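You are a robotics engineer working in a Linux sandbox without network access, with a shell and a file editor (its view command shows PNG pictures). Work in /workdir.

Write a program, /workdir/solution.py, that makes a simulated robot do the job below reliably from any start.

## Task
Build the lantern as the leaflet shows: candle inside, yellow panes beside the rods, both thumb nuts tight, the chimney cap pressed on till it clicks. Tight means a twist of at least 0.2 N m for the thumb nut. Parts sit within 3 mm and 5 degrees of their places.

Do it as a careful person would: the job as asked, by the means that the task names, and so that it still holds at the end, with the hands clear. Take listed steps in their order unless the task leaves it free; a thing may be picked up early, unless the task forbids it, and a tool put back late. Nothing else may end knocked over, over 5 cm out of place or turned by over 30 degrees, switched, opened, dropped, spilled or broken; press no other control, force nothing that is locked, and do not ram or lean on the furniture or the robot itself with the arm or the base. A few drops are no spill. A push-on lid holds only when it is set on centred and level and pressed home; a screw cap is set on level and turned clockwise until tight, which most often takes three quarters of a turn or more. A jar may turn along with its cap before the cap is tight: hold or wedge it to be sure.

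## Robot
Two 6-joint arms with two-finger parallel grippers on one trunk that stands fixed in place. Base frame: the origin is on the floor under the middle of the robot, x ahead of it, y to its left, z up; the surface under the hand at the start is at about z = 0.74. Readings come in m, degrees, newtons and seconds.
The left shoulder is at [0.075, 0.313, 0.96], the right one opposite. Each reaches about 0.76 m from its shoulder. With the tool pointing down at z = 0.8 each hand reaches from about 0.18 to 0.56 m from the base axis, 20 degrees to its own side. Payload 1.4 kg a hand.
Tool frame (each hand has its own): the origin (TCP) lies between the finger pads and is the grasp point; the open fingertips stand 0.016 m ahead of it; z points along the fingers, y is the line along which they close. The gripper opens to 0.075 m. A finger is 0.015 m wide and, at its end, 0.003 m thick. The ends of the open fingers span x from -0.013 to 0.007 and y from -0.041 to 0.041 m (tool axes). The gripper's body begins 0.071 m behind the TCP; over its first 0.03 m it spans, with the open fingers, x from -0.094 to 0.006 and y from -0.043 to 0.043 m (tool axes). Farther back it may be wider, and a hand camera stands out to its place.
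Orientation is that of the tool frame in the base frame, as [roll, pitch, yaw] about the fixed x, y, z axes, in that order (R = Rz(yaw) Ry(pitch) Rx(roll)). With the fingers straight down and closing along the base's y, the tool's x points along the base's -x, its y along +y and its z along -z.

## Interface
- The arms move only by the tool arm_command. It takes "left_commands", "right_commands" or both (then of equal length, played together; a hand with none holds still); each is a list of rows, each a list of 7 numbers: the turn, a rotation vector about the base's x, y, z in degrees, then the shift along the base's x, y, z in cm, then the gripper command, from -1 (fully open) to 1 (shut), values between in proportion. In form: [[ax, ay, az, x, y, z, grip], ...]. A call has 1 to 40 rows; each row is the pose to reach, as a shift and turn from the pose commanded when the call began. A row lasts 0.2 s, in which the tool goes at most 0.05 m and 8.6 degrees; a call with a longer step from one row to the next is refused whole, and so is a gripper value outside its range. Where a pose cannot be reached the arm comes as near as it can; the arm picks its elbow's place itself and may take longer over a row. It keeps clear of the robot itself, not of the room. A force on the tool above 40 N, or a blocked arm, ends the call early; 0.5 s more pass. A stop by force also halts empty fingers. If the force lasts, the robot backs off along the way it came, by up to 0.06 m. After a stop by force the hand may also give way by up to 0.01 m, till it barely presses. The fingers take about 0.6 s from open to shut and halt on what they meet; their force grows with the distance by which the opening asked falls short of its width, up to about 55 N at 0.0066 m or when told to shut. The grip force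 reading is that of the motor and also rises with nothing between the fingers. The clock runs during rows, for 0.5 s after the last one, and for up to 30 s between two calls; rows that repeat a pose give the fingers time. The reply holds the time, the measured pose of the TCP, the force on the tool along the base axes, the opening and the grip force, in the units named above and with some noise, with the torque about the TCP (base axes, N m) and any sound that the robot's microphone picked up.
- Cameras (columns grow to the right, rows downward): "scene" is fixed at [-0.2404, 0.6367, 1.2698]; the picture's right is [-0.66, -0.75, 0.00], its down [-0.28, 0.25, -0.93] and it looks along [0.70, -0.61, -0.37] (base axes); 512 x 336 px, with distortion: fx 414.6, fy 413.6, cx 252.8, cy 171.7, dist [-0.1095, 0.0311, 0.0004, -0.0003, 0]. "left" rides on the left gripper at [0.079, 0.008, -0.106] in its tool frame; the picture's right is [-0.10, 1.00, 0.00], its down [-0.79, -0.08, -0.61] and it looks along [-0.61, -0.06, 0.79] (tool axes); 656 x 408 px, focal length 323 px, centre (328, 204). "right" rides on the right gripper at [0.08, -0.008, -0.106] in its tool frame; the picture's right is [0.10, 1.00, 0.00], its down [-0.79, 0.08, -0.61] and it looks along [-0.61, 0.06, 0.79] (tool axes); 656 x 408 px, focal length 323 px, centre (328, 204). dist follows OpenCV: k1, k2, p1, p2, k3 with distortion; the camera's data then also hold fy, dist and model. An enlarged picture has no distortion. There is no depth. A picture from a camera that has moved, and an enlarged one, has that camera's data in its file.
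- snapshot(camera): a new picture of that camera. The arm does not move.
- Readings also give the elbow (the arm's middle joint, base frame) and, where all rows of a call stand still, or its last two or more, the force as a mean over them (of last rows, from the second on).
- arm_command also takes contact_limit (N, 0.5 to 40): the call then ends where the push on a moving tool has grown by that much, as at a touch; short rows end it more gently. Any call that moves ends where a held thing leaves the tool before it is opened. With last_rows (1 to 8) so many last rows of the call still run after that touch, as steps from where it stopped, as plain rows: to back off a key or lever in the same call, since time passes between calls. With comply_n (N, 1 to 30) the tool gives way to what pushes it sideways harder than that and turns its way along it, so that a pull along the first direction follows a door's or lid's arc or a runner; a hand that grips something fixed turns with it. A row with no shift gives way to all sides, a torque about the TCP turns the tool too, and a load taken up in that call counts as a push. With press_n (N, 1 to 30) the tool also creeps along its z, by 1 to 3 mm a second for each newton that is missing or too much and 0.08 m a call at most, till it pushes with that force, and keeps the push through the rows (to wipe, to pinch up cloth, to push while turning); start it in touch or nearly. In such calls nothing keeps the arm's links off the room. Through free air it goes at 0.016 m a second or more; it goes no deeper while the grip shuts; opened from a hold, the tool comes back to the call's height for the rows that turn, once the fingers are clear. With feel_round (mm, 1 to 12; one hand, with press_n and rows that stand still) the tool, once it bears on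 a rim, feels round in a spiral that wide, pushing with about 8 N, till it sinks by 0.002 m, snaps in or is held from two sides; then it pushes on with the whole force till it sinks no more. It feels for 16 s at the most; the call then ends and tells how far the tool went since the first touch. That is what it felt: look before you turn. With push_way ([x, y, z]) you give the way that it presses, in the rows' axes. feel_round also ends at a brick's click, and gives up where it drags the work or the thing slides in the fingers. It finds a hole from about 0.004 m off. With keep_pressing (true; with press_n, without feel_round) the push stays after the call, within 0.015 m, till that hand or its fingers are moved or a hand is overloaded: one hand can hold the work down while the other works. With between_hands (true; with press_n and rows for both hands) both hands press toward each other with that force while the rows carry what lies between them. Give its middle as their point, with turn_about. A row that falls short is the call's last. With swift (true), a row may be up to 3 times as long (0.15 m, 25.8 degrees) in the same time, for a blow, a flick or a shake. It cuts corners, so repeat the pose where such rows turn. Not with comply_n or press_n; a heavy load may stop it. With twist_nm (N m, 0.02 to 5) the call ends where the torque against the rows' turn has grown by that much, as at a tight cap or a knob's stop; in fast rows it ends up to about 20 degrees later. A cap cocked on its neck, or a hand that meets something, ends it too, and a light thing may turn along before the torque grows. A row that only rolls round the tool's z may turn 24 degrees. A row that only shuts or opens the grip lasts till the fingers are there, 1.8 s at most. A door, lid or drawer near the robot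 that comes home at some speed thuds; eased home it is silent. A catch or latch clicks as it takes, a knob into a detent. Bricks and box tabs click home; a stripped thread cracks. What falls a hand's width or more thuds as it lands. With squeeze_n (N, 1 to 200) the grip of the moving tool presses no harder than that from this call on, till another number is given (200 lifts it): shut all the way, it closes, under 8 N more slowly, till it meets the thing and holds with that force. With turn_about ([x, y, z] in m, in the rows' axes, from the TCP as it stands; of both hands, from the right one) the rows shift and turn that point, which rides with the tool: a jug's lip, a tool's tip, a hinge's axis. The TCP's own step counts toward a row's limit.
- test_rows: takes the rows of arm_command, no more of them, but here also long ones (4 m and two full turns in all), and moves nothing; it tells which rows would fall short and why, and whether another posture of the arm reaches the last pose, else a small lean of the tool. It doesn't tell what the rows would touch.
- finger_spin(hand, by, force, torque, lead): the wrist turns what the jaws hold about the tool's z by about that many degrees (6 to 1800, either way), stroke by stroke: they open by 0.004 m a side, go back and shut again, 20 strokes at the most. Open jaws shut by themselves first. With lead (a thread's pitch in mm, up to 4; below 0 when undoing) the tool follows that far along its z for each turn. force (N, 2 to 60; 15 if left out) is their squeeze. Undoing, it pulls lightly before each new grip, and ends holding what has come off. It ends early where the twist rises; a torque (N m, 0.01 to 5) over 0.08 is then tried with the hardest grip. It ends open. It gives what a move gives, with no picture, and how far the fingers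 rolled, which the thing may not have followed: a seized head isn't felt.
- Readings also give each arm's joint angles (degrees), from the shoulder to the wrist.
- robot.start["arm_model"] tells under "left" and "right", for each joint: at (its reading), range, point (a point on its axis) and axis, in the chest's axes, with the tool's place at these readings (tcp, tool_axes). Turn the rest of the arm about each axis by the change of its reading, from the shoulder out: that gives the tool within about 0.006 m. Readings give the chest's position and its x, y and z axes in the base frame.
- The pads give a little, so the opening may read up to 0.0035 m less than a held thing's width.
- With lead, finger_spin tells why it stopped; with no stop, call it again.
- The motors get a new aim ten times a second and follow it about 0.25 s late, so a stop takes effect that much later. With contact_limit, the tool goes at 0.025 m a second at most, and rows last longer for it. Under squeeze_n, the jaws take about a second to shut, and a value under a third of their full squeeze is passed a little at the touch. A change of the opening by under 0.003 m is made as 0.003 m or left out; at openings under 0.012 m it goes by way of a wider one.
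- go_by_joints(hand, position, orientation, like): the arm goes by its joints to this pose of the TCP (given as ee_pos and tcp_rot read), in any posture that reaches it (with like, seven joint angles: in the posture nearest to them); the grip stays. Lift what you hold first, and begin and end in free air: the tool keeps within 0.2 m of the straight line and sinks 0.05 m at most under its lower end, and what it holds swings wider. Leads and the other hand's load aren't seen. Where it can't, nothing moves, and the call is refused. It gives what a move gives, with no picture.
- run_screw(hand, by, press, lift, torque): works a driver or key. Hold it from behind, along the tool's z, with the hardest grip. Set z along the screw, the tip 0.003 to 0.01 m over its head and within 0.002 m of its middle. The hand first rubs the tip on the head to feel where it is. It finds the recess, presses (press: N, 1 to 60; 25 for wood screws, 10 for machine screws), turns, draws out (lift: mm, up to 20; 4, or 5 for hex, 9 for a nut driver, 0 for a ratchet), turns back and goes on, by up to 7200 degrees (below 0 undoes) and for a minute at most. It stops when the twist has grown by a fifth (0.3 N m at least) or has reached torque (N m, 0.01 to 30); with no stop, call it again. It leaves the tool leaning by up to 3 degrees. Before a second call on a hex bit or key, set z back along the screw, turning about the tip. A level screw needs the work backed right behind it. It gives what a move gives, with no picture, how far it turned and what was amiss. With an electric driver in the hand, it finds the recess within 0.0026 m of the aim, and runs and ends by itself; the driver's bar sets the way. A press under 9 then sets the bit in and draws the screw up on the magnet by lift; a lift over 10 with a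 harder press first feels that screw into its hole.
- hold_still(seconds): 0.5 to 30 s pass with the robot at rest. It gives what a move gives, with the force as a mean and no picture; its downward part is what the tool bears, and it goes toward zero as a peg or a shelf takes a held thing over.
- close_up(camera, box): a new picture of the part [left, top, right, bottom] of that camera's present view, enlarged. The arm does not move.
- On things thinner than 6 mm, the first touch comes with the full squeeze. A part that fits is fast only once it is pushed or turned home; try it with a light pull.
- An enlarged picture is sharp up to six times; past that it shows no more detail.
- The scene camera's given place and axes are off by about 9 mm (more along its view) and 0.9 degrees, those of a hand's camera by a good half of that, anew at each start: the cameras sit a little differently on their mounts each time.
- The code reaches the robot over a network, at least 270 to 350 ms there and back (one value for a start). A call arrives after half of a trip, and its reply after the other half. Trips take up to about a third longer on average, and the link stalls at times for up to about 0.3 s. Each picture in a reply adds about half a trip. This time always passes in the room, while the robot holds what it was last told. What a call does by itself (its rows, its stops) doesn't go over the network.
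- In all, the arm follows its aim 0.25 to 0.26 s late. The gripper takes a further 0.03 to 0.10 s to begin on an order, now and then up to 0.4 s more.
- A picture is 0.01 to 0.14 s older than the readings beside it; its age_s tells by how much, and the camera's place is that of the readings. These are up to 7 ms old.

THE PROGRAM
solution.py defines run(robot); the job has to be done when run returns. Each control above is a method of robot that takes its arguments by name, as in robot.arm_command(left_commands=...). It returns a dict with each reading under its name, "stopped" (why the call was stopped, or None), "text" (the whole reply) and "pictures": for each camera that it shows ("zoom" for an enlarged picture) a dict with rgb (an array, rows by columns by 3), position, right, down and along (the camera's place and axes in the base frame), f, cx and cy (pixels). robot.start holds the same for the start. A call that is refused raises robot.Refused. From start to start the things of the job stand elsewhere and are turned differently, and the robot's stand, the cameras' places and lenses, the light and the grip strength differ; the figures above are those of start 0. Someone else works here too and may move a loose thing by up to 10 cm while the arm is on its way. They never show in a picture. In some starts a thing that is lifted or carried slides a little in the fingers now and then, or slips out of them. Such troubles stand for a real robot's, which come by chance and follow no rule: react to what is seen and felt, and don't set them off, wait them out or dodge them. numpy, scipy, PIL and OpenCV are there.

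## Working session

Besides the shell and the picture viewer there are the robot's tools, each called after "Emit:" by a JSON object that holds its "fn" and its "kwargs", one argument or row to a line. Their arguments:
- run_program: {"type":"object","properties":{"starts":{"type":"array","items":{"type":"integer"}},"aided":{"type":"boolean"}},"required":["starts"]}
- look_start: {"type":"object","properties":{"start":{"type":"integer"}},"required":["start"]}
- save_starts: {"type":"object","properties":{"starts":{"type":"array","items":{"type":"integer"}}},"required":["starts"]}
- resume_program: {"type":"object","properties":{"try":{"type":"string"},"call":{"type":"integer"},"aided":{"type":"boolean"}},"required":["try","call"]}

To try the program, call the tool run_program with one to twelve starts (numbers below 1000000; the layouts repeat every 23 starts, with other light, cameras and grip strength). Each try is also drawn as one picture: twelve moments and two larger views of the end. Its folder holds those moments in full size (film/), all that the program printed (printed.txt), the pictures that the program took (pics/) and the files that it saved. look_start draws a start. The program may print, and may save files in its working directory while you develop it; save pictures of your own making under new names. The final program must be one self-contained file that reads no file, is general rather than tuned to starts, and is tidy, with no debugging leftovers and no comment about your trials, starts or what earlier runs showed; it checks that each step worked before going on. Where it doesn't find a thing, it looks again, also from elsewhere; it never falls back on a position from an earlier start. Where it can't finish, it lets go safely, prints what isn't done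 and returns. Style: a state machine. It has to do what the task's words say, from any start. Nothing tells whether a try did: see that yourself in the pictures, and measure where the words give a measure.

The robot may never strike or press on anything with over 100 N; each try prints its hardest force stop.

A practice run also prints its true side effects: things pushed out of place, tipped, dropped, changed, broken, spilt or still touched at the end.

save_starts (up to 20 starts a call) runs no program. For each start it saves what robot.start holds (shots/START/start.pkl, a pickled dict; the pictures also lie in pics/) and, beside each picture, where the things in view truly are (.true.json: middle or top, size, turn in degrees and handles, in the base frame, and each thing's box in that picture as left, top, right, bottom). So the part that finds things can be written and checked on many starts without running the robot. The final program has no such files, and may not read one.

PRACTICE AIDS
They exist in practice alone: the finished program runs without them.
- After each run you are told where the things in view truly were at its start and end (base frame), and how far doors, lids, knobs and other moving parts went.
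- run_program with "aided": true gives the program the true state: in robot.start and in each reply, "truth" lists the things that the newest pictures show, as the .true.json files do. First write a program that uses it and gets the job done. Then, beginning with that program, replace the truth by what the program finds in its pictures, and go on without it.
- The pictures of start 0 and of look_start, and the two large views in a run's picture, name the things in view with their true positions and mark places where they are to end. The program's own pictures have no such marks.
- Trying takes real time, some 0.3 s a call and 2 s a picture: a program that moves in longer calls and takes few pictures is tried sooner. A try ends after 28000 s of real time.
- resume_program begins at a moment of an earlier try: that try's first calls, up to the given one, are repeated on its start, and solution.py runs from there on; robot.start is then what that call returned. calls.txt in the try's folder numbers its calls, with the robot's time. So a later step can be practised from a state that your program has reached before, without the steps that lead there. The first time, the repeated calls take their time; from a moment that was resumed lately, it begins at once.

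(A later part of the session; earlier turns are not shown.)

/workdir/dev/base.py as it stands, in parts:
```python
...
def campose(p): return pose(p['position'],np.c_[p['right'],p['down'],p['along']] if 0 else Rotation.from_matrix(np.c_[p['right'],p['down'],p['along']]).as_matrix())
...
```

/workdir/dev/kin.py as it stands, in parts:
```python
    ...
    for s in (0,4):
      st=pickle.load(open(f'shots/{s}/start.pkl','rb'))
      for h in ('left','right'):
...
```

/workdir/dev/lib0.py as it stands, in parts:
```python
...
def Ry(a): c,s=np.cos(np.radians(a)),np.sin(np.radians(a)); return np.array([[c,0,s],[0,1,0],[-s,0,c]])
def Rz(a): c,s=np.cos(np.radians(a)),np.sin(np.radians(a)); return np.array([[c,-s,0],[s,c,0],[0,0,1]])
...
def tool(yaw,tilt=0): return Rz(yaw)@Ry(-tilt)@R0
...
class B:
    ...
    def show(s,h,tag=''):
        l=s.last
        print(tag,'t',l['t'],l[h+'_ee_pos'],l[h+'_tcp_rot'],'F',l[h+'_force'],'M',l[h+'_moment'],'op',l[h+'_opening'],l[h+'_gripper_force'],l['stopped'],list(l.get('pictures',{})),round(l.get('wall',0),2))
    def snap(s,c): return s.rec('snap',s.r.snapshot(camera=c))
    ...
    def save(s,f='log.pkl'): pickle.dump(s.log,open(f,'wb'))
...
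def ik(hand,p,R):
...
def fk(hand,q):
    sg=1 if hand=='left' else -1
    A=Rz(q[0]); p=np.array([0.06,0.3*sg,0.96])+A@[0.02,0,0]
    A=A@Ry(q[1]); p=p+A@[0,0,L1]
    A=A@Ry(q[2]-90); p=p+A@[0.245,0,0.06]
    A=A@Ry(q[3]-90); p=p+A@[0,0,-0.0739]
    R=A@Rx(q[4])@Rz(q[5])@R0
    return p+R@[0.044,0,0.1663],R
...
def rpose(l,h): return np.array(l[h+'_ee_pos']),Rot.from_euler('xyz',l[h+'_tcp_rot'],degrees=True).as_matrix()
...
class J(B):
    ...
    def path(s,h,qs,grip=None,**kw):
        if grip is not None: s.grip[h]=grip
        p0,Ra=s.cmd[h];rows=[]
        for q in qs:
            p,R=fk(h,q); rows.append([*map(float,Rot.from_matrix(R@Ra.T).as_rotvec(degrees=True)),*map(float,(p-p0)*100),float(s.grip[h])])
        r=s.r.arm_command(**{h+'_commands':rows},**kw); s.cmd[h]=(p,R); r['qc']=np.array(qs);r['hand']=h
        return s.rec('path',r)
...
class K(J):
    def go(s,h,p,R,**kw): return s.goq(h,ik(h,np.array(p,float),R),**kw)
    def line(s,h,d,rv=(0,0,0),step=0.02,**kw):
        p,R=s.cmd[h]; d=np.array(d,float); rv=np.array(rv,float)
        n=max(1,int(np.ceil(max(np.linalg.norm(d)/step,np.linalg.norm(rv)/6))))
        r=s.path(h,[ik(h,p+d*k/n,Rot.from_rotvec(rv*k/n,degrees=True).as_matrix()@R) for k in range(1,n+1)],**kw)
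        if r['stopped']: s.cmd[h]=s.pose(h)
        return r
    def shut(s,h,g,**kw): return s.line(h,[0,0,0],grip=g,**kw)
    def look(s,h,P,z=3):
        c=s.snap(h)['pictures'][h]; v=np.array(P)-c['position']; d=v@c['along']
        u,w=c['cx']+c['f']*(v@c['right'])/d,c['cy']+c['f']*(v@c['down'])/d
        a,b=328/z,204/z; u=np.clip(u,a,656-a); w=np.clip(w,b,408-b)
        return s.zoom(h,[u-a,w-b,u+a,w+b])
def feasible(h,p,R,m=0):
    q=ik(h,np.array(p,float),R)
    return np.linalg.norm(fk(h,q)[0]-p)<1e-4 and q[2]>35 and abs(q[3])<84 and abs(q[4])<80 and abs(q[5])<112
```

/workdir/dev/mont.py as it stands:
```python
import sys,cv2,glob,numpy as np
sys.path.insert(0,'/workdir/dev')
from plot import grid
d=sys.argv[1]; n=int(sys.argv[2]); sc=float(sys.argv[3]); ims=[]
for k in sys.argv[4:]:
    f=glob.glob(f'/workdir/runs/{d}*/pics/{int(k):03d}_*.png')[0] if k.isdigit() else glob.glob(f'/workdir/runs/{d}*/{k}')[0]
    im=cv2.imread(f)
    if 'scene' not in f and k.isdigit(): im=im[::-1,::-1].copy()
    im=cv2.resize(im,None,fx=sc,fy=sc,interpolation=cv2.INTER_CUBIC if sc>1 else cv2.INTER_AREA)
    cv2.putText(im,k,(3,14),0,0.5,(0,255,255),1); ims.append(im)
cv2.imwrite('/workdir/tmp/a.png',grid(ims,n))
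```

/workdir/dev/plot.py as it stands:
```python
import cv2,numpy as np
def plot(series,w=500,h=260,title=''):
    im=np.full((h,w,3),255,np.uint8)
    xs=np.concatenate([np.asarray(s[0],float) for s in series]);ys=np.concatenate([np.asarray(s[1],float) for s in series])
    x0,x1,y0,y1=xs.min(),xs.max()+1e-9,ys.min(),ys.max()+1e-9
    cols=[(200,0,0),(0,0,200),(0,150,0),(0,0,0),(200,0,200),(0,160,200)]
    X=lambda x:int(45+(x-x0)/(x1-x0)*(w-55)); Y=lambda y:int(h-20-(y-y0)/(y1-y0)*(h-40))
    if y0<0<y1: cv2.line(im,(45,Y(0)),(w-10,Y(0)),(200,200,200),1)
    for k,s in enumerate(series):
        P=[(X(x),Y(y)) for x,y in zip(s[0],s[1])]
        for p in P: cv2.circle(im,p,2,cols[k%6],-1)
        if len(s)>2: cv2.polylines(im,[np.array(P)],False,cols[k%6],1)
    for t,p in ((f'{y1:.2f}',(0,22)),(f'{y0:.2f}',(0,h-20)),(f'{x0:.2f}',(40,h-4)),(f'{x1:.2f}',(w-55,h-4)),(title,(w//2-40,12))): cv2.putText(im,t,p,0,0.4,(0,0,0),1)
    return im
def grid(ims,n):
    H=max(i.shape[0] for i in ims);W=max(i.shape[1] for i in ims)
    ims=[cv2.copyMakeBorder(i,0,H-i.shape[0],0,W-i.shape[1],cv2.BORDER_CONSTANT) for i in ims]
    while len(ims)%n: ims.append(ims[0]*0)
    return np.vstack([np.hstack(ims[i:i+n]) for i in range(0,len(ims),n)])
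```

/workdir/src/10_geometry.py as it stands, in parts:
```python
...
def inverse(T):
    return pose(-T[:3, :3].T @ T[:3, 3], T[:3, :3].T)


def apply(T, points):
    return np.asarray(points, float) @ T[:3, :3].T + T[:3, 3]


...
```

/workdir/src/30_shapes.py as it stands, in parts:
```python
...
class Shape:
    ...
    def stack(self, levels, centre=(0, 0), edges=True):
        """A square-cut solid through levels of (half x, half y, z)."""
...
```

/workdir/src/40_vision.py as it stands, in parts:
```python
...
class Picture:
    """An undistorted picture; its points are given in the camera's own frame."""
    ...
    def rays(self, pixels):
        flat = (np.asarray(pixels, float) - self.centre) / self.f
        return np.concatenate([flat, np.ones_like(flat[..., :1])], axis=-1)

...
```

View /workdir/tmp/b.png

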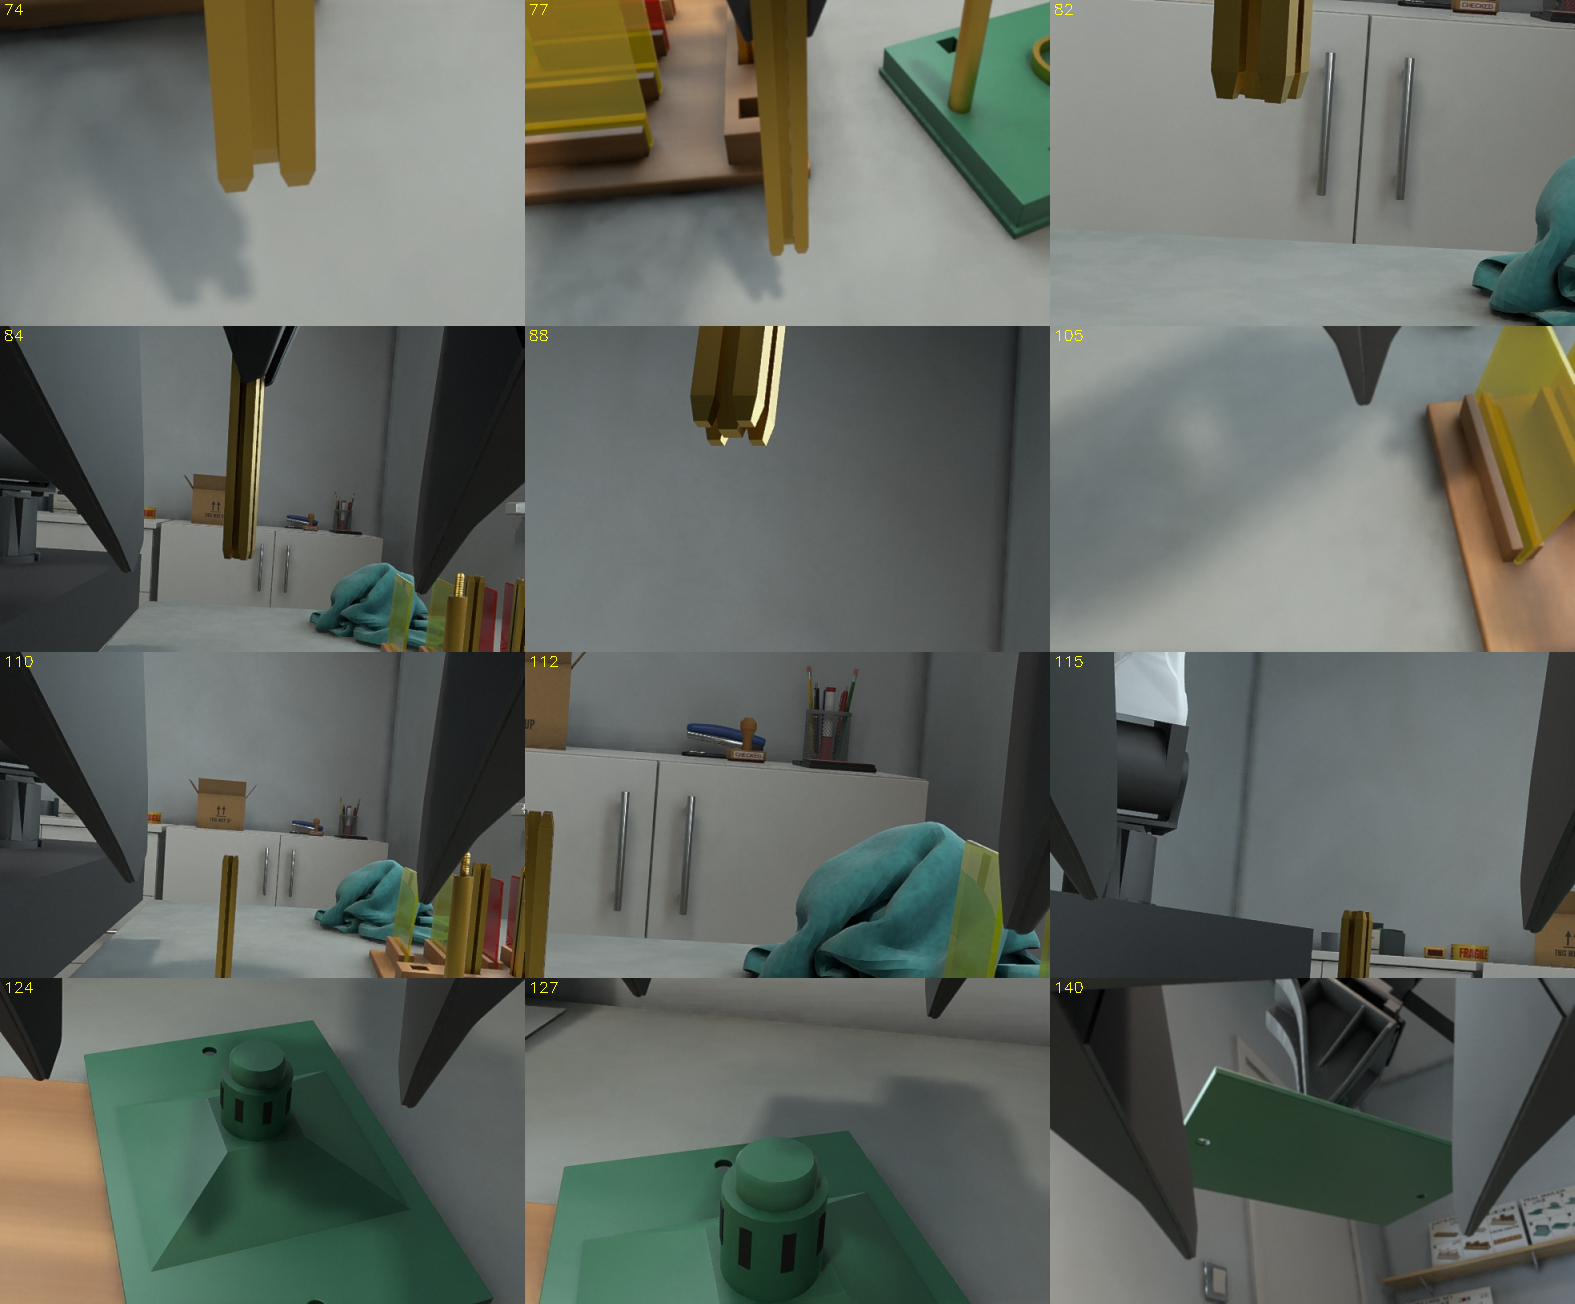

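View /workdir/tmp/a.png

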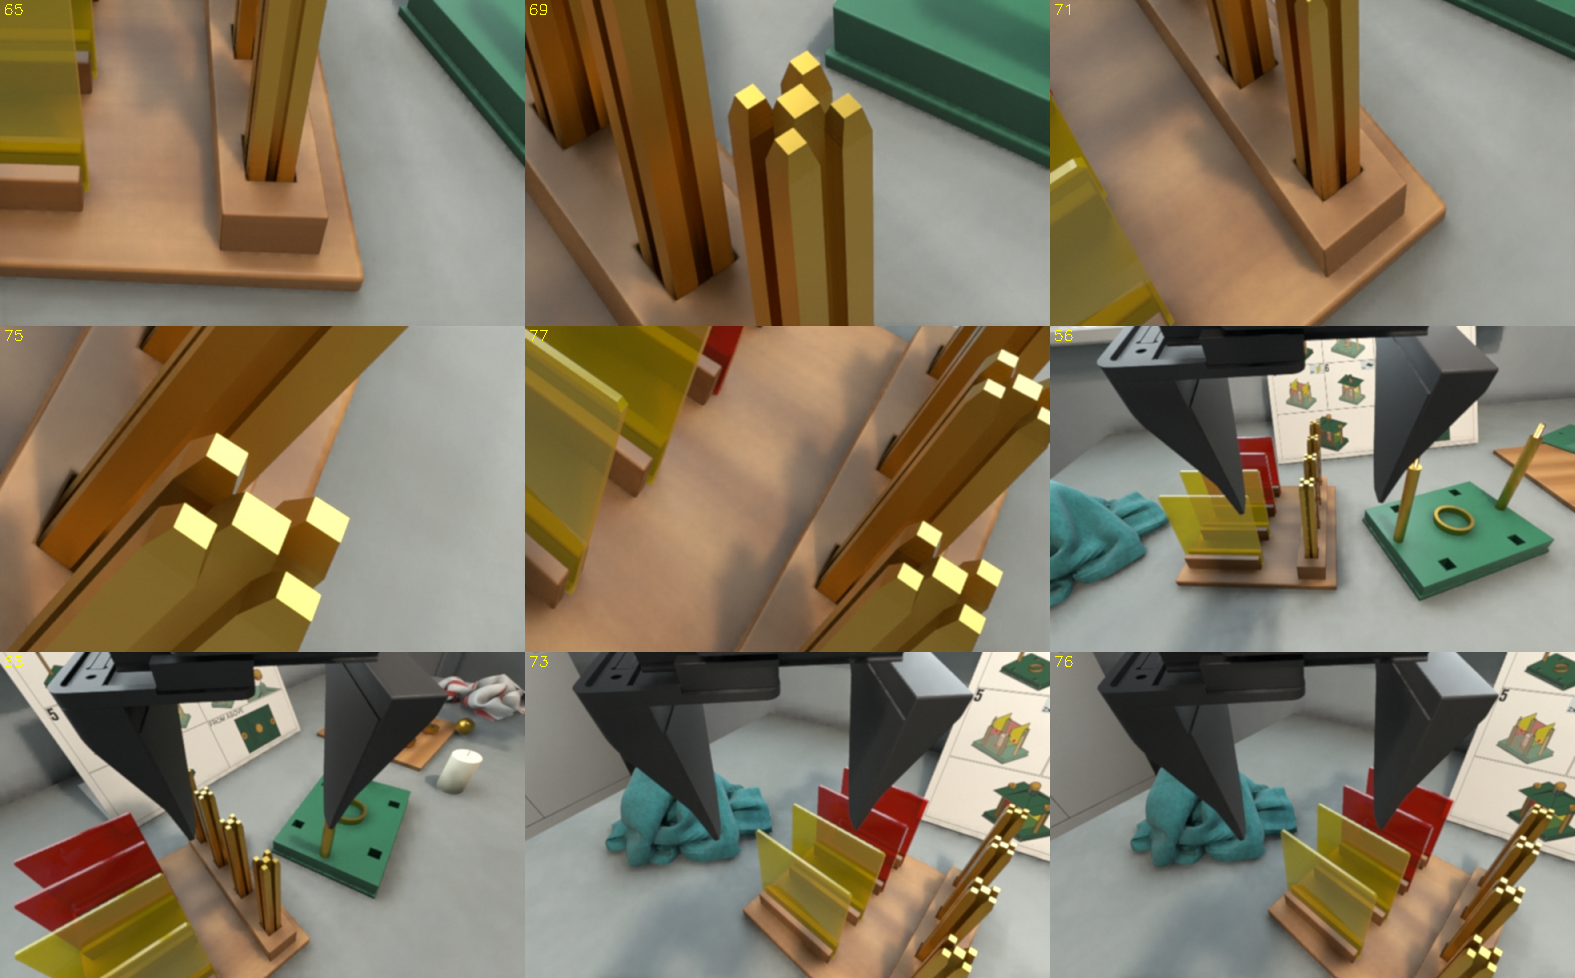

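```bash
cd /workdir; cp dev/lib0.py solution.py; cat >> solution.py <<'EOF'
def run(robot):
    b=K(robot); h='left'
    b.go('right',[0.25,-0.45,0.97],tool(-30,15))
    b.go(h,[0.3,0.2,0.95],tool(-20,15)); b.go(h,[0.33,0.05,0.9],tool(-20,15))
    q0=ik(h,*b.cmd[h]); rng=np.random.default_rng(1)
    S={'direct':[0],
       'ramp1':[-1.2,-1.2,0],
       'ramp3':[-1.5,-1.5,-1,-.5,0],
       'ramp6':[-1.2,-1.2,-1,-.8,-.6,-.4,-.2,0],
       'dith':[1,-.85,.7,-.6,.5,-.4,.3,-.2,.1,0],
       'dith2':[.7,.7,-.6,-.6,.5,.5,-.4,-.4,.3,.3,-.2,-.2,0],
       'dith3':[.9,-.9,.8,-.8,.7,-.7,.6,-.6,.55,-.55,.5,-.5,.45,-.45,.4,-.4,.35,-.35,.3,-.3,.2,-.2,0]}
    out={}
    for name,seq in S.items():
        E=[]
        for k in range(12):
            q=q0+rng.uniform(-.4,.4,6)
            r=b.path(h,[q+a*np.array([1,1,-1,1,1,1]) for a in seq])
            p,R=rpose(r,h); E.append(np.r_[ik(h,p,R)-q,(p-fk(h,q)[0])*1e3])
        E=np.array(E); out[name]=E
        print(name.ljust(7),'mean',E.mean(0).round(2),'\n        sd  ',E.std(0).round(2))
    b.save()
    c=b.snap(h)['pictures'][h]; print(c['position'],c['right'])
EOF
```

```text
(no output)
```

Emit:
{"fn": "run_program", "kwargs": {
  "starts": [0,5],
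  "aided": true
}}

```text
start 0: the program ran to its end; ended at 229 s after 88 calls; force stops 0; side effects: none; picture: runs/010_start0/film.png
truly, at the start (base frame, m): lantern base middle [0.486, 0.076, 0.813], turned -106.0 degrees; grooved post middle [0.591, 0.258, 0.812], turned -90.0 degrees; grooved post middle [0.545, 0.258, 0.812], turned -90.0 degrees; grooved post middle [0.499, 0.258, 0.812], turned -90.0 degrees; grooved post middle [0.453, 0.258, 0.812], turned -90.0 degrees; red glass pane middle [0.589, 0.364, 0.802], turned -90.0 degrees; red glass pane middle [0.543, 0.364, 0.802], turned -90.0 degrees; yellow glass pane middle [0.5, 0.364, 0.802], turned -90.0 degrees; yellow glass pane middle [0.454, 0.364, 0.802], turned -90.0 degrees; pillar candle middle [0.371, -0.104, 0.77], turned -67.0 degrees; lantern roof middle [0.603, -0.239, 0.781], turned -95.0 degrees; thumb nut middle [0.39, -0.193, 0.747], turned 150.0 degrees; thumb nut middle [0.491, -0.257, 0.757], turned 85.0 degrees; chimney cap middle [0.479, -0.353, 0.757], turned 7.0 degrees; teal t-shirt middle [0.503, 0.589, 0.772], its own corners (two of the hem, then the upper outer ends) [[0.424, 0.585, 0.741], [0.496, 0.593, 0.741], [0.552, 0.491, 0.741], [0.448, 0.666, 0.741]], the middle of its top edge [0.587, 0.567, 0.745], 20% lying open; square parts board middle [0.568, -0.236, 0.745], turned -95.0 degrees
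truly, at the end (base frame, m): lantern base middle [0.486, 0.076, 0.813], turned -106.0 degrees; grooved post middle [0.591, 0.258, 0.812], turned -90.0 degrees; grooved post middle [0.545, 0.258, 0.812], turned -90.0 degrees; grooved post middle [0.499, 0.258, 0.812], turned -90.0 degrees; grooved post middle [0.453, 0.258, 0.812], turned -90.0 degrees; red glass pane middle [0.589, 0.364, 0.802], turned -90.0 degrees; red glass pane middle [0.543, 0.364, 0.802], turned -90.0 degrees; yellow glass pane middle [0.5, 0.364, 0.802], turned -90.0 degrees; yellow glass pane middle [0.454, 0.364, 0.802], turned -90.0 degrees; pillar candle middle [0.371, -0.104, 0.77], turned -67.0 degrees; lantern roof middle [0.603, -0.239, 0.781], turned -95.0 degrees; thumb nut middle [0.39, -0.193, 0.747], turned 150.0 degrees; thumb nut middle [0.491, -0.257, 0.757], turned 85.0 degrees; chimney cap middle [0.479, -0.353, 0.757], turned 7.0 degrees; striped cloth middle [0.477, -0.515, 0.761], its own corners [[0.583, -0.501, 0.753], [0.55, -0.593, 0.741], [0.472, -0.566, 0.788], [0.414, -0.419, 0.741]], 25% lying open; pane stand middle [0.522, 0.324, 0.757], turned -90.0 degrees
direct  mean [ 0.02  0.32 -0.13  0.09 -0.02  0.03  0.04  0.03 -1.37] 
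        sd   [0.1  0.22 0.14 0.13 0.17 0.12 0.7  0.89 0.96]
ramp1   mean [-0.17 -0.34  0.22 -0.08 -0.2  -0.19 -1.46 -0.78  1.08] 
        sd   [0.14 0.17 0.21 0.13 0.12 0.15 0.69 0.6  0.52]
ramp3   mean [-0.14 -0.34  0.28 -0.23 -0.23 -0.17 -1.15 -0.89  0.88] 
        sd   [0.05 0.13 0.2  0.19 0.12 0.1  0.39 0.42 0.48]
ramp6   mean [-0.09 -0.1   0.02 -0.07 -0.22 -0.27 -0.56 -0.88  0.52] 
        sd   [0.09 0.13 0.15 0.09 0.13 0.08 0.48 0.26 0.53]
dith    mean [ 0.02  0.17 -0.08  0.06 -0.04 -0.02  0.02  0.03 -0.67] 
        sd   [0.07 0.09 0.15 0.12 0.11 0.1  0.31 0.53 0.61]
dith2   mean [ 0.11  0.15  0.03 -0.05 -0.   -0.03  0.41  0.59 -1.03] 
        sd   [0.07 0.14 0.17 0.13 0.14 0.08 0.52 0.48 0.44]
dith3   mean [ 0.05  0.04  0.03 -0.04 -0.05 -0.07  0.13  0.17 -0.38] 
        sd   [0.07 0.08 0.16 0.14 0.07 0.1  0.3  0.44 0.38]
[0.2364 0.0924 0.9803] [0.4253 0.9048 0.0203]

start 5: the program ran to its end; ended at 228 s after 88 calls; force stops 0; side effects: none; picture: runs/010_start5/film.png
truly, at the start (base frame, m): lantern base middle [0.505, 0.171, 0.813], turned -76.0 degrees; grooved post middle [0.561, 0.337, 0.812], turned -108.0 degrees; grooved post middle [0.517, 0.352, 0.812], turned -108.0 degrees; grooved post middle [0.473, 0.366, 0.812], turned -108.0 degrees; grooved post middle [0.43, 0.381, 0.812], turned -108.0 degrees; red glass pane middle [0.593, 0.439, 0.802], turned -108.0 degrees; red glass pane middle [0.549, 0.453, 0.802], turned -108.0 degrees; yellow glass pane middle [0.508, 0.467, 0.802], turned -108.0 degrees; yellow glass pane middle [0.465, 0.481, 0.802], turned -108.0 degrees; pillar candle middle [0.397, 0.013, 0.77], turned 74.0 degrees; lantern roof middle [0.595, -0.11, 0.781], turned -90.0 degrees; thumb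 nut middle [0.383, -0.076, 0.747], turned -153.0 degrees; thumb nut middle [0.485, -0.137, 0.757], turned 90.0 degrees; chimney cap middle [0.466, -0.255, 0.752], turned 95.0 degrees; striped cloth middle [0.477, -0.415, 0.761], its own corners [[0.583, -0.401, 0.753], [0.55, -0.493, 0.741], [0.472, -0.466, 0.788], [0.414, -0.319, 0.741]], 25% lying open; teal t-shirt middle [0.503, 0.689, 0.772], its own corners (two of the hem, then the upper outer ends) [[0.424, 0.685, 0.741], [0.496, 0.693, 0.741], [0.552, 0.591, 0.741], [0.448, 0.766, 0.741]], the middle of its top edge [0.587, 0.666, 0.745], 20% lying open
truly, at the end (base frame, m): lantern base middle [0.505, 0.171, 0.813], turned -76.0 degrees; grooved post middle [0.561, 0.337, 0.812], turned -108.0 degrees; grooved post middle [0.517, 0.352, 0.812], turned -108.0 degrees; grooved post middle [0.473, 0.366, 0.812], turned -108.0 degrees; grooved post middle [0.43, 0.381, 0.812], turned -108.0 degrees; red glass pane middle [0.593, 0.439, 0.802], turned -108.0 degrees; red glass pane middle [0.549, 0.453, 0.802], turned -108.0 degrees; yellow glass pane middle [0.508, 0.467, 0.802], turned -108.0 degrees; yellow glass pane middle [0.465, 0.481, 0.802], turned -108.0 degrees; pillar candle middle [0.397, 0.013, 0.77], turned 74.0 degrees; lantern roof middle [0.595, -0.11, 0.781], turned -90.0 degrees; thumb nut middle [0.383, -0.076, 0.747], turned -153.0 degrees; thumb nut middle [0.485, -0.137, 0.757], turned 90.0 degrees; chimney cap middle [0.466, -0.255, 0.752], turned 95.0 degrees; striped cloth middle [0.477, -0.415, 0.761], its own corners [[0.583, -0.401, 0.753], [0.55, -0.493, 0.741], [0.472, -0.466, 0.788], [0.414, -0.319, 0.741]], 25% lying open; square parts board middle [0.56, -0.11, 0.745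], turned -90.0 degrees
direct  mean [ 0.04  0.09  0.04 -0.06 -0.1   0.03 -0.08 -0.05 -0.71] 
        sd   [0.1  0.23 0.19 0.18 0.15 0.07 0.64 0.5  1.06]
ramp1   mean [-0.14 -0.38  0.43 -0.22 -0.23 -0.3  -1.74 -0.25  0.38] 
        sd   [0.12 0.14 0.19 0.18 0.11 0.08 0.63 0.56 0.42]
ramp3   mean [-0.12 -0.26  0.32 -0.29 -0.22 -0.2  -1.1  -0.76  0.19] 
        sd   [0.14 0.19 0.3  0.23 0.16 0.1  0.69 0.63 0.43]
ramp6   mean [-0.11 -0.21  0.19 -0.11 -0.23 -0.26 -1.1  -0.59  0.44] 
        sd   [0.06 0.11 0.15 0.13 0.17 0.14 0.43 0.42 0.38]
dith    mean [ 0.02 -0.04  0.03  0.02 -0.03 -0.02 -0.13  0.21  0.1 ] 
        sd   [0.06 0.11 0.18 0.1  0.08 0.1  0.48 0.52 0.42]
dith2   mean [ 0.02  0.03  0.07 -0.03  0.01 -0.07 -0.07  0.37 -0.49] 
        sd   [0.11 0.13 0.12 0.1  0.15 0.12 0.31 0.45 0.62]
dith3   mean [ 0.01  0.02  0.06 -0.05 -0.09 -0.1  -0.2   0.02 -0.4 ] 
        sd   [0.1  0.11 0.14 0.12 0.08 0.07 0.53 0.36 0.42]
[0.2359 0.0927 0.9814] [0.4257 0.9047 0.0162]
```

```bash
cd /workdir
ls runs/009_start1/pics/*.png | tail -8; python dev/mont.py 009_start1/ 2 1 $(ls runs/009_start1/pics/*.png | tail -5 | xargs -n1 basename | cut -c1-3) 2>&1 || python - <<'EOF'
import cv2,glob,sys
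sys.path.insert(0,'dev')
from plot import grid
fs=sorted(glob.glob('runs/009_start1/pics/*.png'))[-5:]
cv2.imwrite('tmp/a.png',grid([cv2.imread(f)[::-1,::-1].copy() for f in fs],3))
EOF
grep -n -A8 -E "^--- (12|21|13|15) " tmp/layouts.txt | cut -c1-110 | grep -v gro
```

```text
runs/009_start1/pics/234_zoom.png
runs/009_start1/pics/238_right.png
runs/009_start1/pics/239_zoom.png
runs/009_start1/pics/243_right.png
runs/009_start1/pics/244_right.png
runs/009_start1/pics/245_zoom.png
runs/009_start1/pics/247_right.png
runs/009_start1/pics/249_zoom.png
Traceback (most recent call last):
  File "/workdir/dev/mont.py", line 6, in <module>
    f=glob.glob(f'/workdir/runs/{d}*/pics/{int(k):03d}_*.png')[0] if k.isdigit() else glob.glob(f'/workdir/runs/{d}*/{k}')[0]
      ~~~~~~~~~~~~~~~~~~~~~~~~~~~~~~~~~~~~~~~~~~~~~~~~~~~~~~~~^^^
IndexError: list index out of range
120:--- 12 [0.2567, 0.4698, 1.0056] [0.3126, -0.1175, 0.9652] [-0.0001, -0.0, 0.9601] [ 0.2828 -0.8237  1.2989
121-   chimney cap [0.45, -0.394, 0.752] [0.034, 0.034, 0.024] 44.0 0
122-   lantern base [0.491, 0.025, 0.813] [0.188, 0.134, 0.146] -77.0 0
123-   lantern roof [0.607, -0.308, 0.781] [0.188, 0.134, 0.062] 80.0 0
124-   pillar candle [0.478, -0.107, 0.759] [0.038, 0.038, 0.06] -180.0 90
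125-   square parts board [0.56, -0.26, 0.745] [0.22, 0.22, 0.01] -90.0 0
126-   teal t-shirt [0.503, 0.539, 0.772] None None None
127-   thumb nut [0.438, -0.242, 0.752] [0.026, 0.026, 0.015] -88.0 90
128-   thumb nut [0.485, -0.287, 0.757] [0.026, 0.026, 0.015] 90.0 0
--
130:--- 13 [0.2705, 0.4502, 0.9643] [0.3139, -0.1192, 0.9652] [0.0001, -0.0001, 0.9599] [-0.0128 -0.7828  1.20
131-   chimney cap [0.467, -0.403, 0.762] [0.034, 0.034, 0.024] 92.0 0
132-   lantern base [0.468, -0.032, 0.813] [0.188, 0.134, 0.146] -92.0 0
133-   lantern roof [0.628, -0.333, 0.781] [0.188, 0.134, 0.062] -73.0 0
134-   pillar candle [0.504, -0.177, 0.77] [0.038, 0.038, 0.06] 95.0 0
135-   square parts board [0.56, -0.31, 0.745] [0.22, 0.22, 0.01] -90.0 0
136-   teal t-shirt [0.503, 0.489, 0.772] None None None
137-   thumb nut [0.441, -0.283, 0.749] [0.026, 0.026, 0.015] -89.0 20
138-   thumb nut [0.485, -0.337, 0.757] [0.026, 0.026, 0.015] 90.0 0
--
150:--- 15 [0.271, 0.4556, 0.9648] [0.2537, -0.4758, 0.9643] [-0.0, -0.0001, 0.9601] [-0.1107 -0.684   1.317 ]
151-   chimney cap [0.397, -0.438, 0.752] [0.034, 0.034, 0.024] -64.0 0
152-   lantern base [0.464, -0.023, 0.813] [0.188, 0.134, 0.146] -105.0 0
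153-   lantern roof [0.681, -0.366, 0.78] [0.188, 0.134, 0.062] 81.0 7
154-   pillar candle [0.511, -0.202, 0.78] [0.038, 0.038, 0.06] 81.0 0
155-   striped cloth [0.477, -0.615, 0.761] None None None
156-   teal t-shirt [0.503, 0.489, 0.772] None None None
157-   thumb nut [0.388, -0.315, 0.747] [0.026, 0.026, 0.015] -56.0 0
158-   thumb nut [0.485, -0.337, 0.757] [0.026, 0.026, 0.015] 90.0 0
--
210:--- 21 [0.2738, 0.4469, 1.0109] [0.332, -0.2084, 0.9658] [-0.0, 0.0002, 0.96] [-0.3185 -1.0114  1.1283]
211-   chimney cap [0.484, -0.436, 0.757] [0.034, 0.034, 0.024] 40.0 20
212-   lantern base [0.507, -0.042, 0.813] [0.188, 0.134, 0.146] -92.0 0
213-   lantern roof [0.64, -0.3, 0.781] [0.188, 0.134, 0.062] 5.0 0
214-   pillar candle [0.454, -0.162, 0.769] [0.038, 0.038, 0.06] -14.0 63
215-   square parts board [0.56, -0.31, 0.745] [0.22, 0.22, 0.01] -90.0 0
216-   teal t-shirt [0.503, 0.489, 0.772] None None None
217-   thumb nut [0.442, -0.278, 0.752] [0.026, 0.026, 0.015] 0.0 53
218-   thumb nut [0.485, -0.337, 0.757] [0.026, 0.026, 0.015] 90.0 0
```

View /workdir/tmp/a.png

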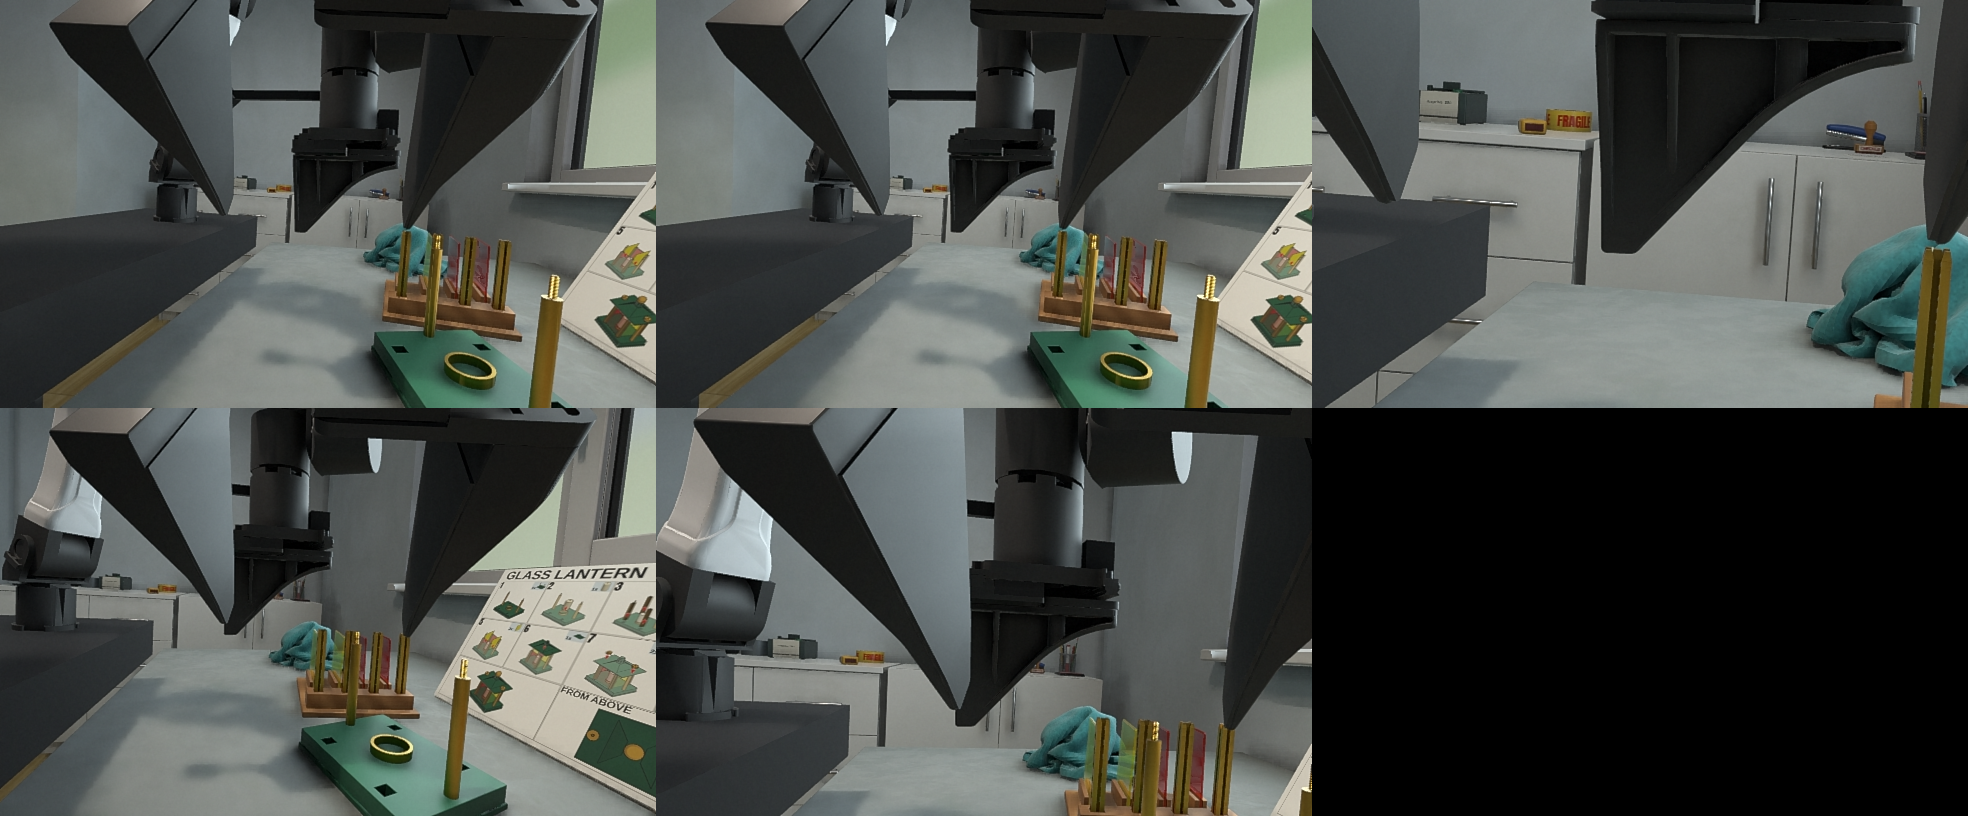

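```bash
cd /workdir/dev; cat > t1.py <<'EOF'
from base import *
import json
def ld(run,k):
    f=glob.glob(f'/workdir/runs/{run}/pics/{k:03d}_*.png')[0]
    d=json.load(open(f[:-4]+'.json')); d['rgb']=cv2.imread(f)[:,:,::-1].copy(); return d
d=ld('009_start1',243); C=campose(d); p=Picture(d)
for u in [(75,405),(130,355),(222,275),(256,247),(360,252)]:
    r=C[:3,:3]@p.rays(np.array([655-u[0],407-u[1]])); print(u,C[:3,3]+r*(0.74-C[2,3])/r[2])
# overhead scene views
for s in range(23):
    st=pickle.load(open(f'../shots/{s}/start.pkl','rb')); print(s,st['pictures']['scene']['position'],end='; ')
EOF
python t1.py; cd ..; python - <<'EOF'
import cv2,pickle,sys,numpy as np
sys.path.insert(0,'dev')
from base import *
ims=[]
for s in range(23):
    st=pickle.load(open(f'shots/{s}/start.pkl','rb'))
    out=np.zeros((300,160,3),np.uint8)
    xs,ys=np.meshgrid(np.linspace(0.7,0.1,240),np.linspace(0.7,-0.7,560),indexing='ij')
    out=np.zeros((240,560,3),np.uint8)
    for h in ('scene','left','right'):
        d=st['pictures'][h]; C=campose(d)
        P=apply(inverse(C),np.stack([xs,ys,xs*0+.74],-1).reshape(-1,3))
        u=(P[:,:2]/P[:,2:]*d['f']+[d['cx'],d['cy']]).reshape(240,560,2).astype(np.float32)
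        if h=='scene':
            im=cv2.remap(np.ascontiguousarray(d['rgb'][:,:,::-1]),u,None,cv2.INTER_LINEAR); out=im
    for x in (0.2,0.3): cv2.line(out,(0,int((0.7-x)*400)),(559,int((0.7-x)*400)),(0,0,255),1)
    cv2.putText(out,str(s),(3,14),0,.5,(0,255,255),1)
    ims.append(cv2.resize(out,None,fx=.7,fy=.7,interpolation=cv2.INTER_AREA))
cv2.imwrite('tmp/a.png',grid(ims,4))
EOF
```

```text
(75, 405) [0.113  0.0339 0.74  ]
(130, 355) [0.1045 0.1195 0.74  ]
(222, 275) [0.0786 0.462  0.74  ]
(256, 247) [0.0582 0.8032 0.74  ]
(360, 252) [0.4016 0.8754 0.74  ]
0 [-0.2404  0.6367  1.2698]; 1 [ 0.2016 -0.8988  1.1265]; 2 [ 0.1141 -0.8396  1.1901]; 3 [0.2474 0.9036 1.2772]; 4 [0.1284 0.1947 1.8139]; 5 [-0.0307  0.8918  1.1003]; 6 [ 0.3039 -0.9216  1.164 ]; 7 [-0.2264 -0.9672  1.1255]; 8 [ 0.2339 -0.8837  1.1883]; 9 [ 0.2542 -0.8487  1.2813]; 10 [ 0.1731 -0.8548  1.1238]; 11 [ 0.1183 -0.0529  1.8246]; 12 [ 0.2828 -0.8237  1.2989]; 13 [-0.0128 -0.7828  1.2023]; 14 [ 0.0006 -0.8168  1.0953]; 15 [-0.1107 -0.684   1.317 ]; 16 [-0.0196 -0.7039  1.3031]; 17 [0.2026 0.9783 1.0783]; 18 [ 0.0701 -0.8519  1.0735]; 19 [ 0.1016 -0.9893  1.1369]; 20 [-0.0317 -0.7425  1.1771]; 21 [-0.3185 -1.0114  1.1283]; 22 [-0.1128  1.1672  1.2193]; 
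```

View /workdir/tmp/a.png

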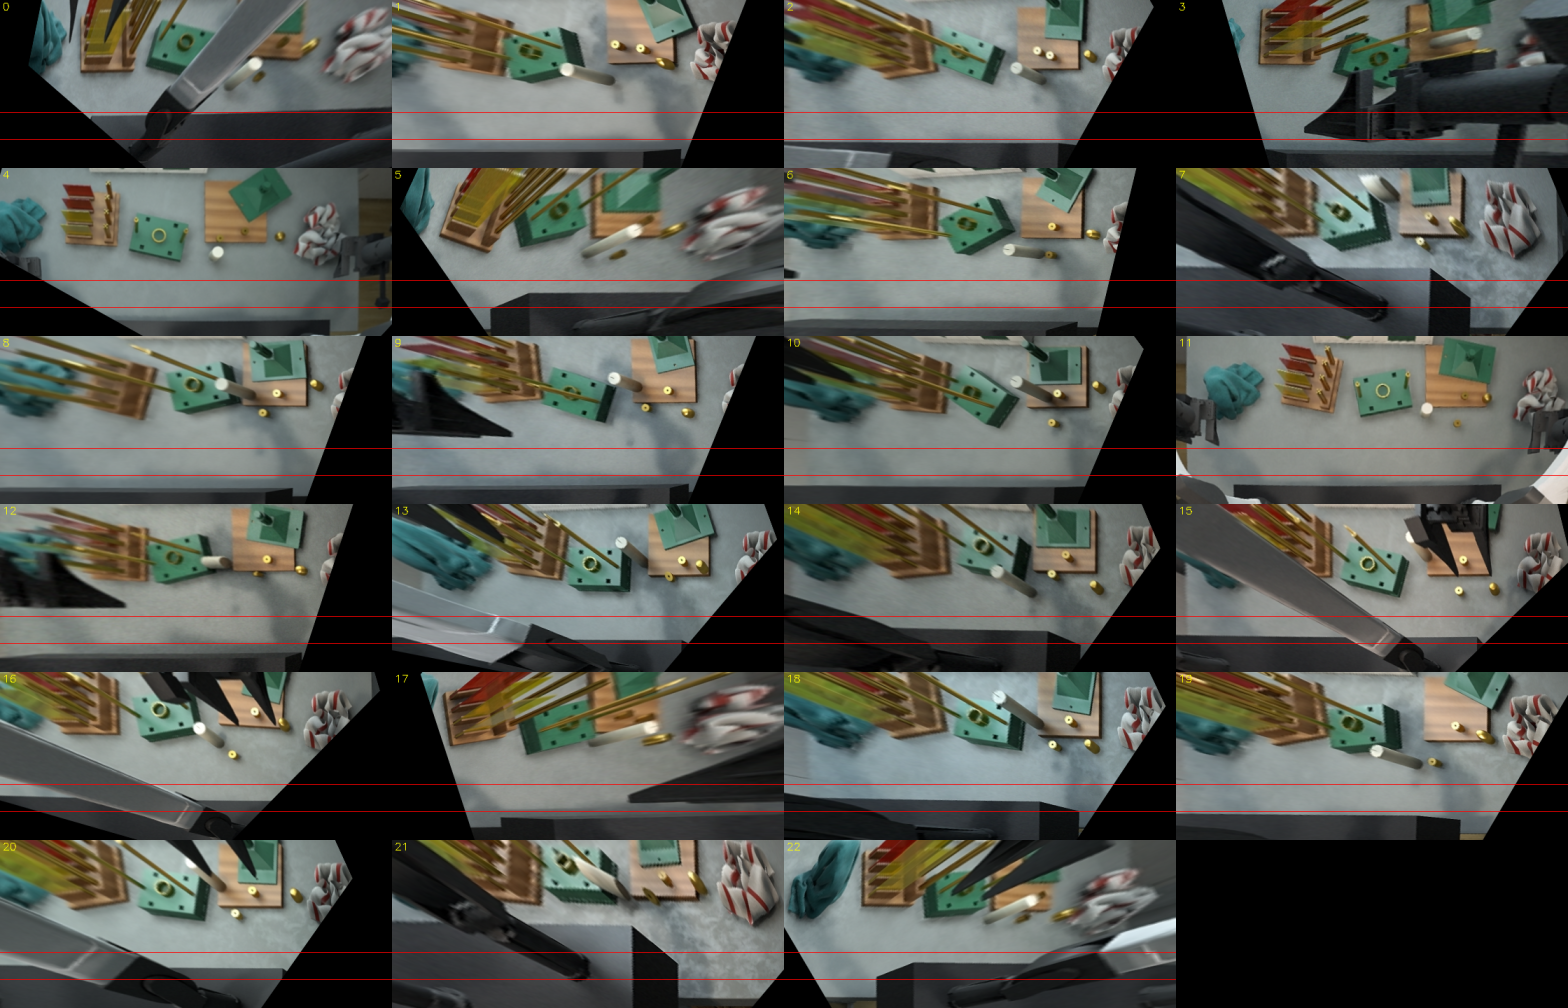

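```bash
cd /workdir; cp dev/lib0.py solution.py; cat >> solution.py <<'EOF'
def view(h,P,az,el,dist):
    out=None
    for off in (18,24,12,28,6):
        tilt=90-el-off
        R=tool(az,tilt); d=Rz(az)@Ry(el)@[1,0,0]
        p=np.array(P)-d*dist-R@[.079,0,-.106]
        if feasible(h,p,R) and p[2]>0.86: return p,R
def run(robot):
    b=K(robot)
    b.go('left',[0.25,0.4,1.0],tool(0,15)); b.go('right',[0.25,-0.35,1.0],tool(0,15))
    b.snap('left'); b.snap('right')
    h='right'
    T=robot.start['truth']+b.log[-1][1]['truth']+b.log[-2][1]['truth']
    def where(n): return [np.array(t['centre']) for t in T if n in t['name']]
    for name,z in (('cap',5),('nut',5),('candle',3),('roof',1.5)):
        P=where(name)[0]; az0=np.degrees(np.arctan2(P[1]+.3,P[0]-.06))
        for az,el,dist in ((az0,65,.24),(az0-35,45,.25),(az0+35,35,.26)):
            v=view(h,P,az,el,dist) or view(h,P,az,el-10,dist+.06)
            if v: b.go(h,*v); b.look(h,P,z); print(name,b.n)
    b.go('right',[0.25,-0.35,1.0],tool(0,15))
    h='left'
    P=np.mean(where('post')+where('glass'),0); P[2]=0.8
    for az,el,dist in ((0,50,.36),(-35,50,.36),(35,50,.36),(60,45,.36),(-60,45,.36)):
        v=view(h,P,az,el,dist)
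        if v: b.go(h,*v); b.look(h,P,1.5); print('rack',b.n)
    b.go('left',[0.25,0.4,1.0],tool(0,15))
    tb=[t for t in T if 'base' in t['name']][0]; c=np.array(tb['centre']); y0=tb['yaw']+90
    h='right'; ty=y0+15
    b.go(h,[0.35,c[1]-.05,0.95],tool(ty,35)); b.go(h,[c[0],c[1],0.85],tool(ty,35)); b.snap(h)
    b.line(h,[0,0,-0.062]); b.snap(h); b.shut(h,1); b.shut(h,1); b.show(h)
    b.line(h,[0.31-c[0],0,0],step=.01); b.show(h); b.line(h,[0,-c[1],0],rv=[0,0,45-y0],step=.01); b.show(h); b.snap(h)
    b.shut(h,-1); b.line(h,[-.03,-.03,.12]); b.go('right',[0.2,-0.17,0.97],tool(45,20)); b.snap(h); b.snap('scene')
    b.go('left',[0.2,0.17,0.97],tool(-45,20)); b.snap('left')
    b.save(); print(' '*2000)
EOF
```

```text
(no output)
```

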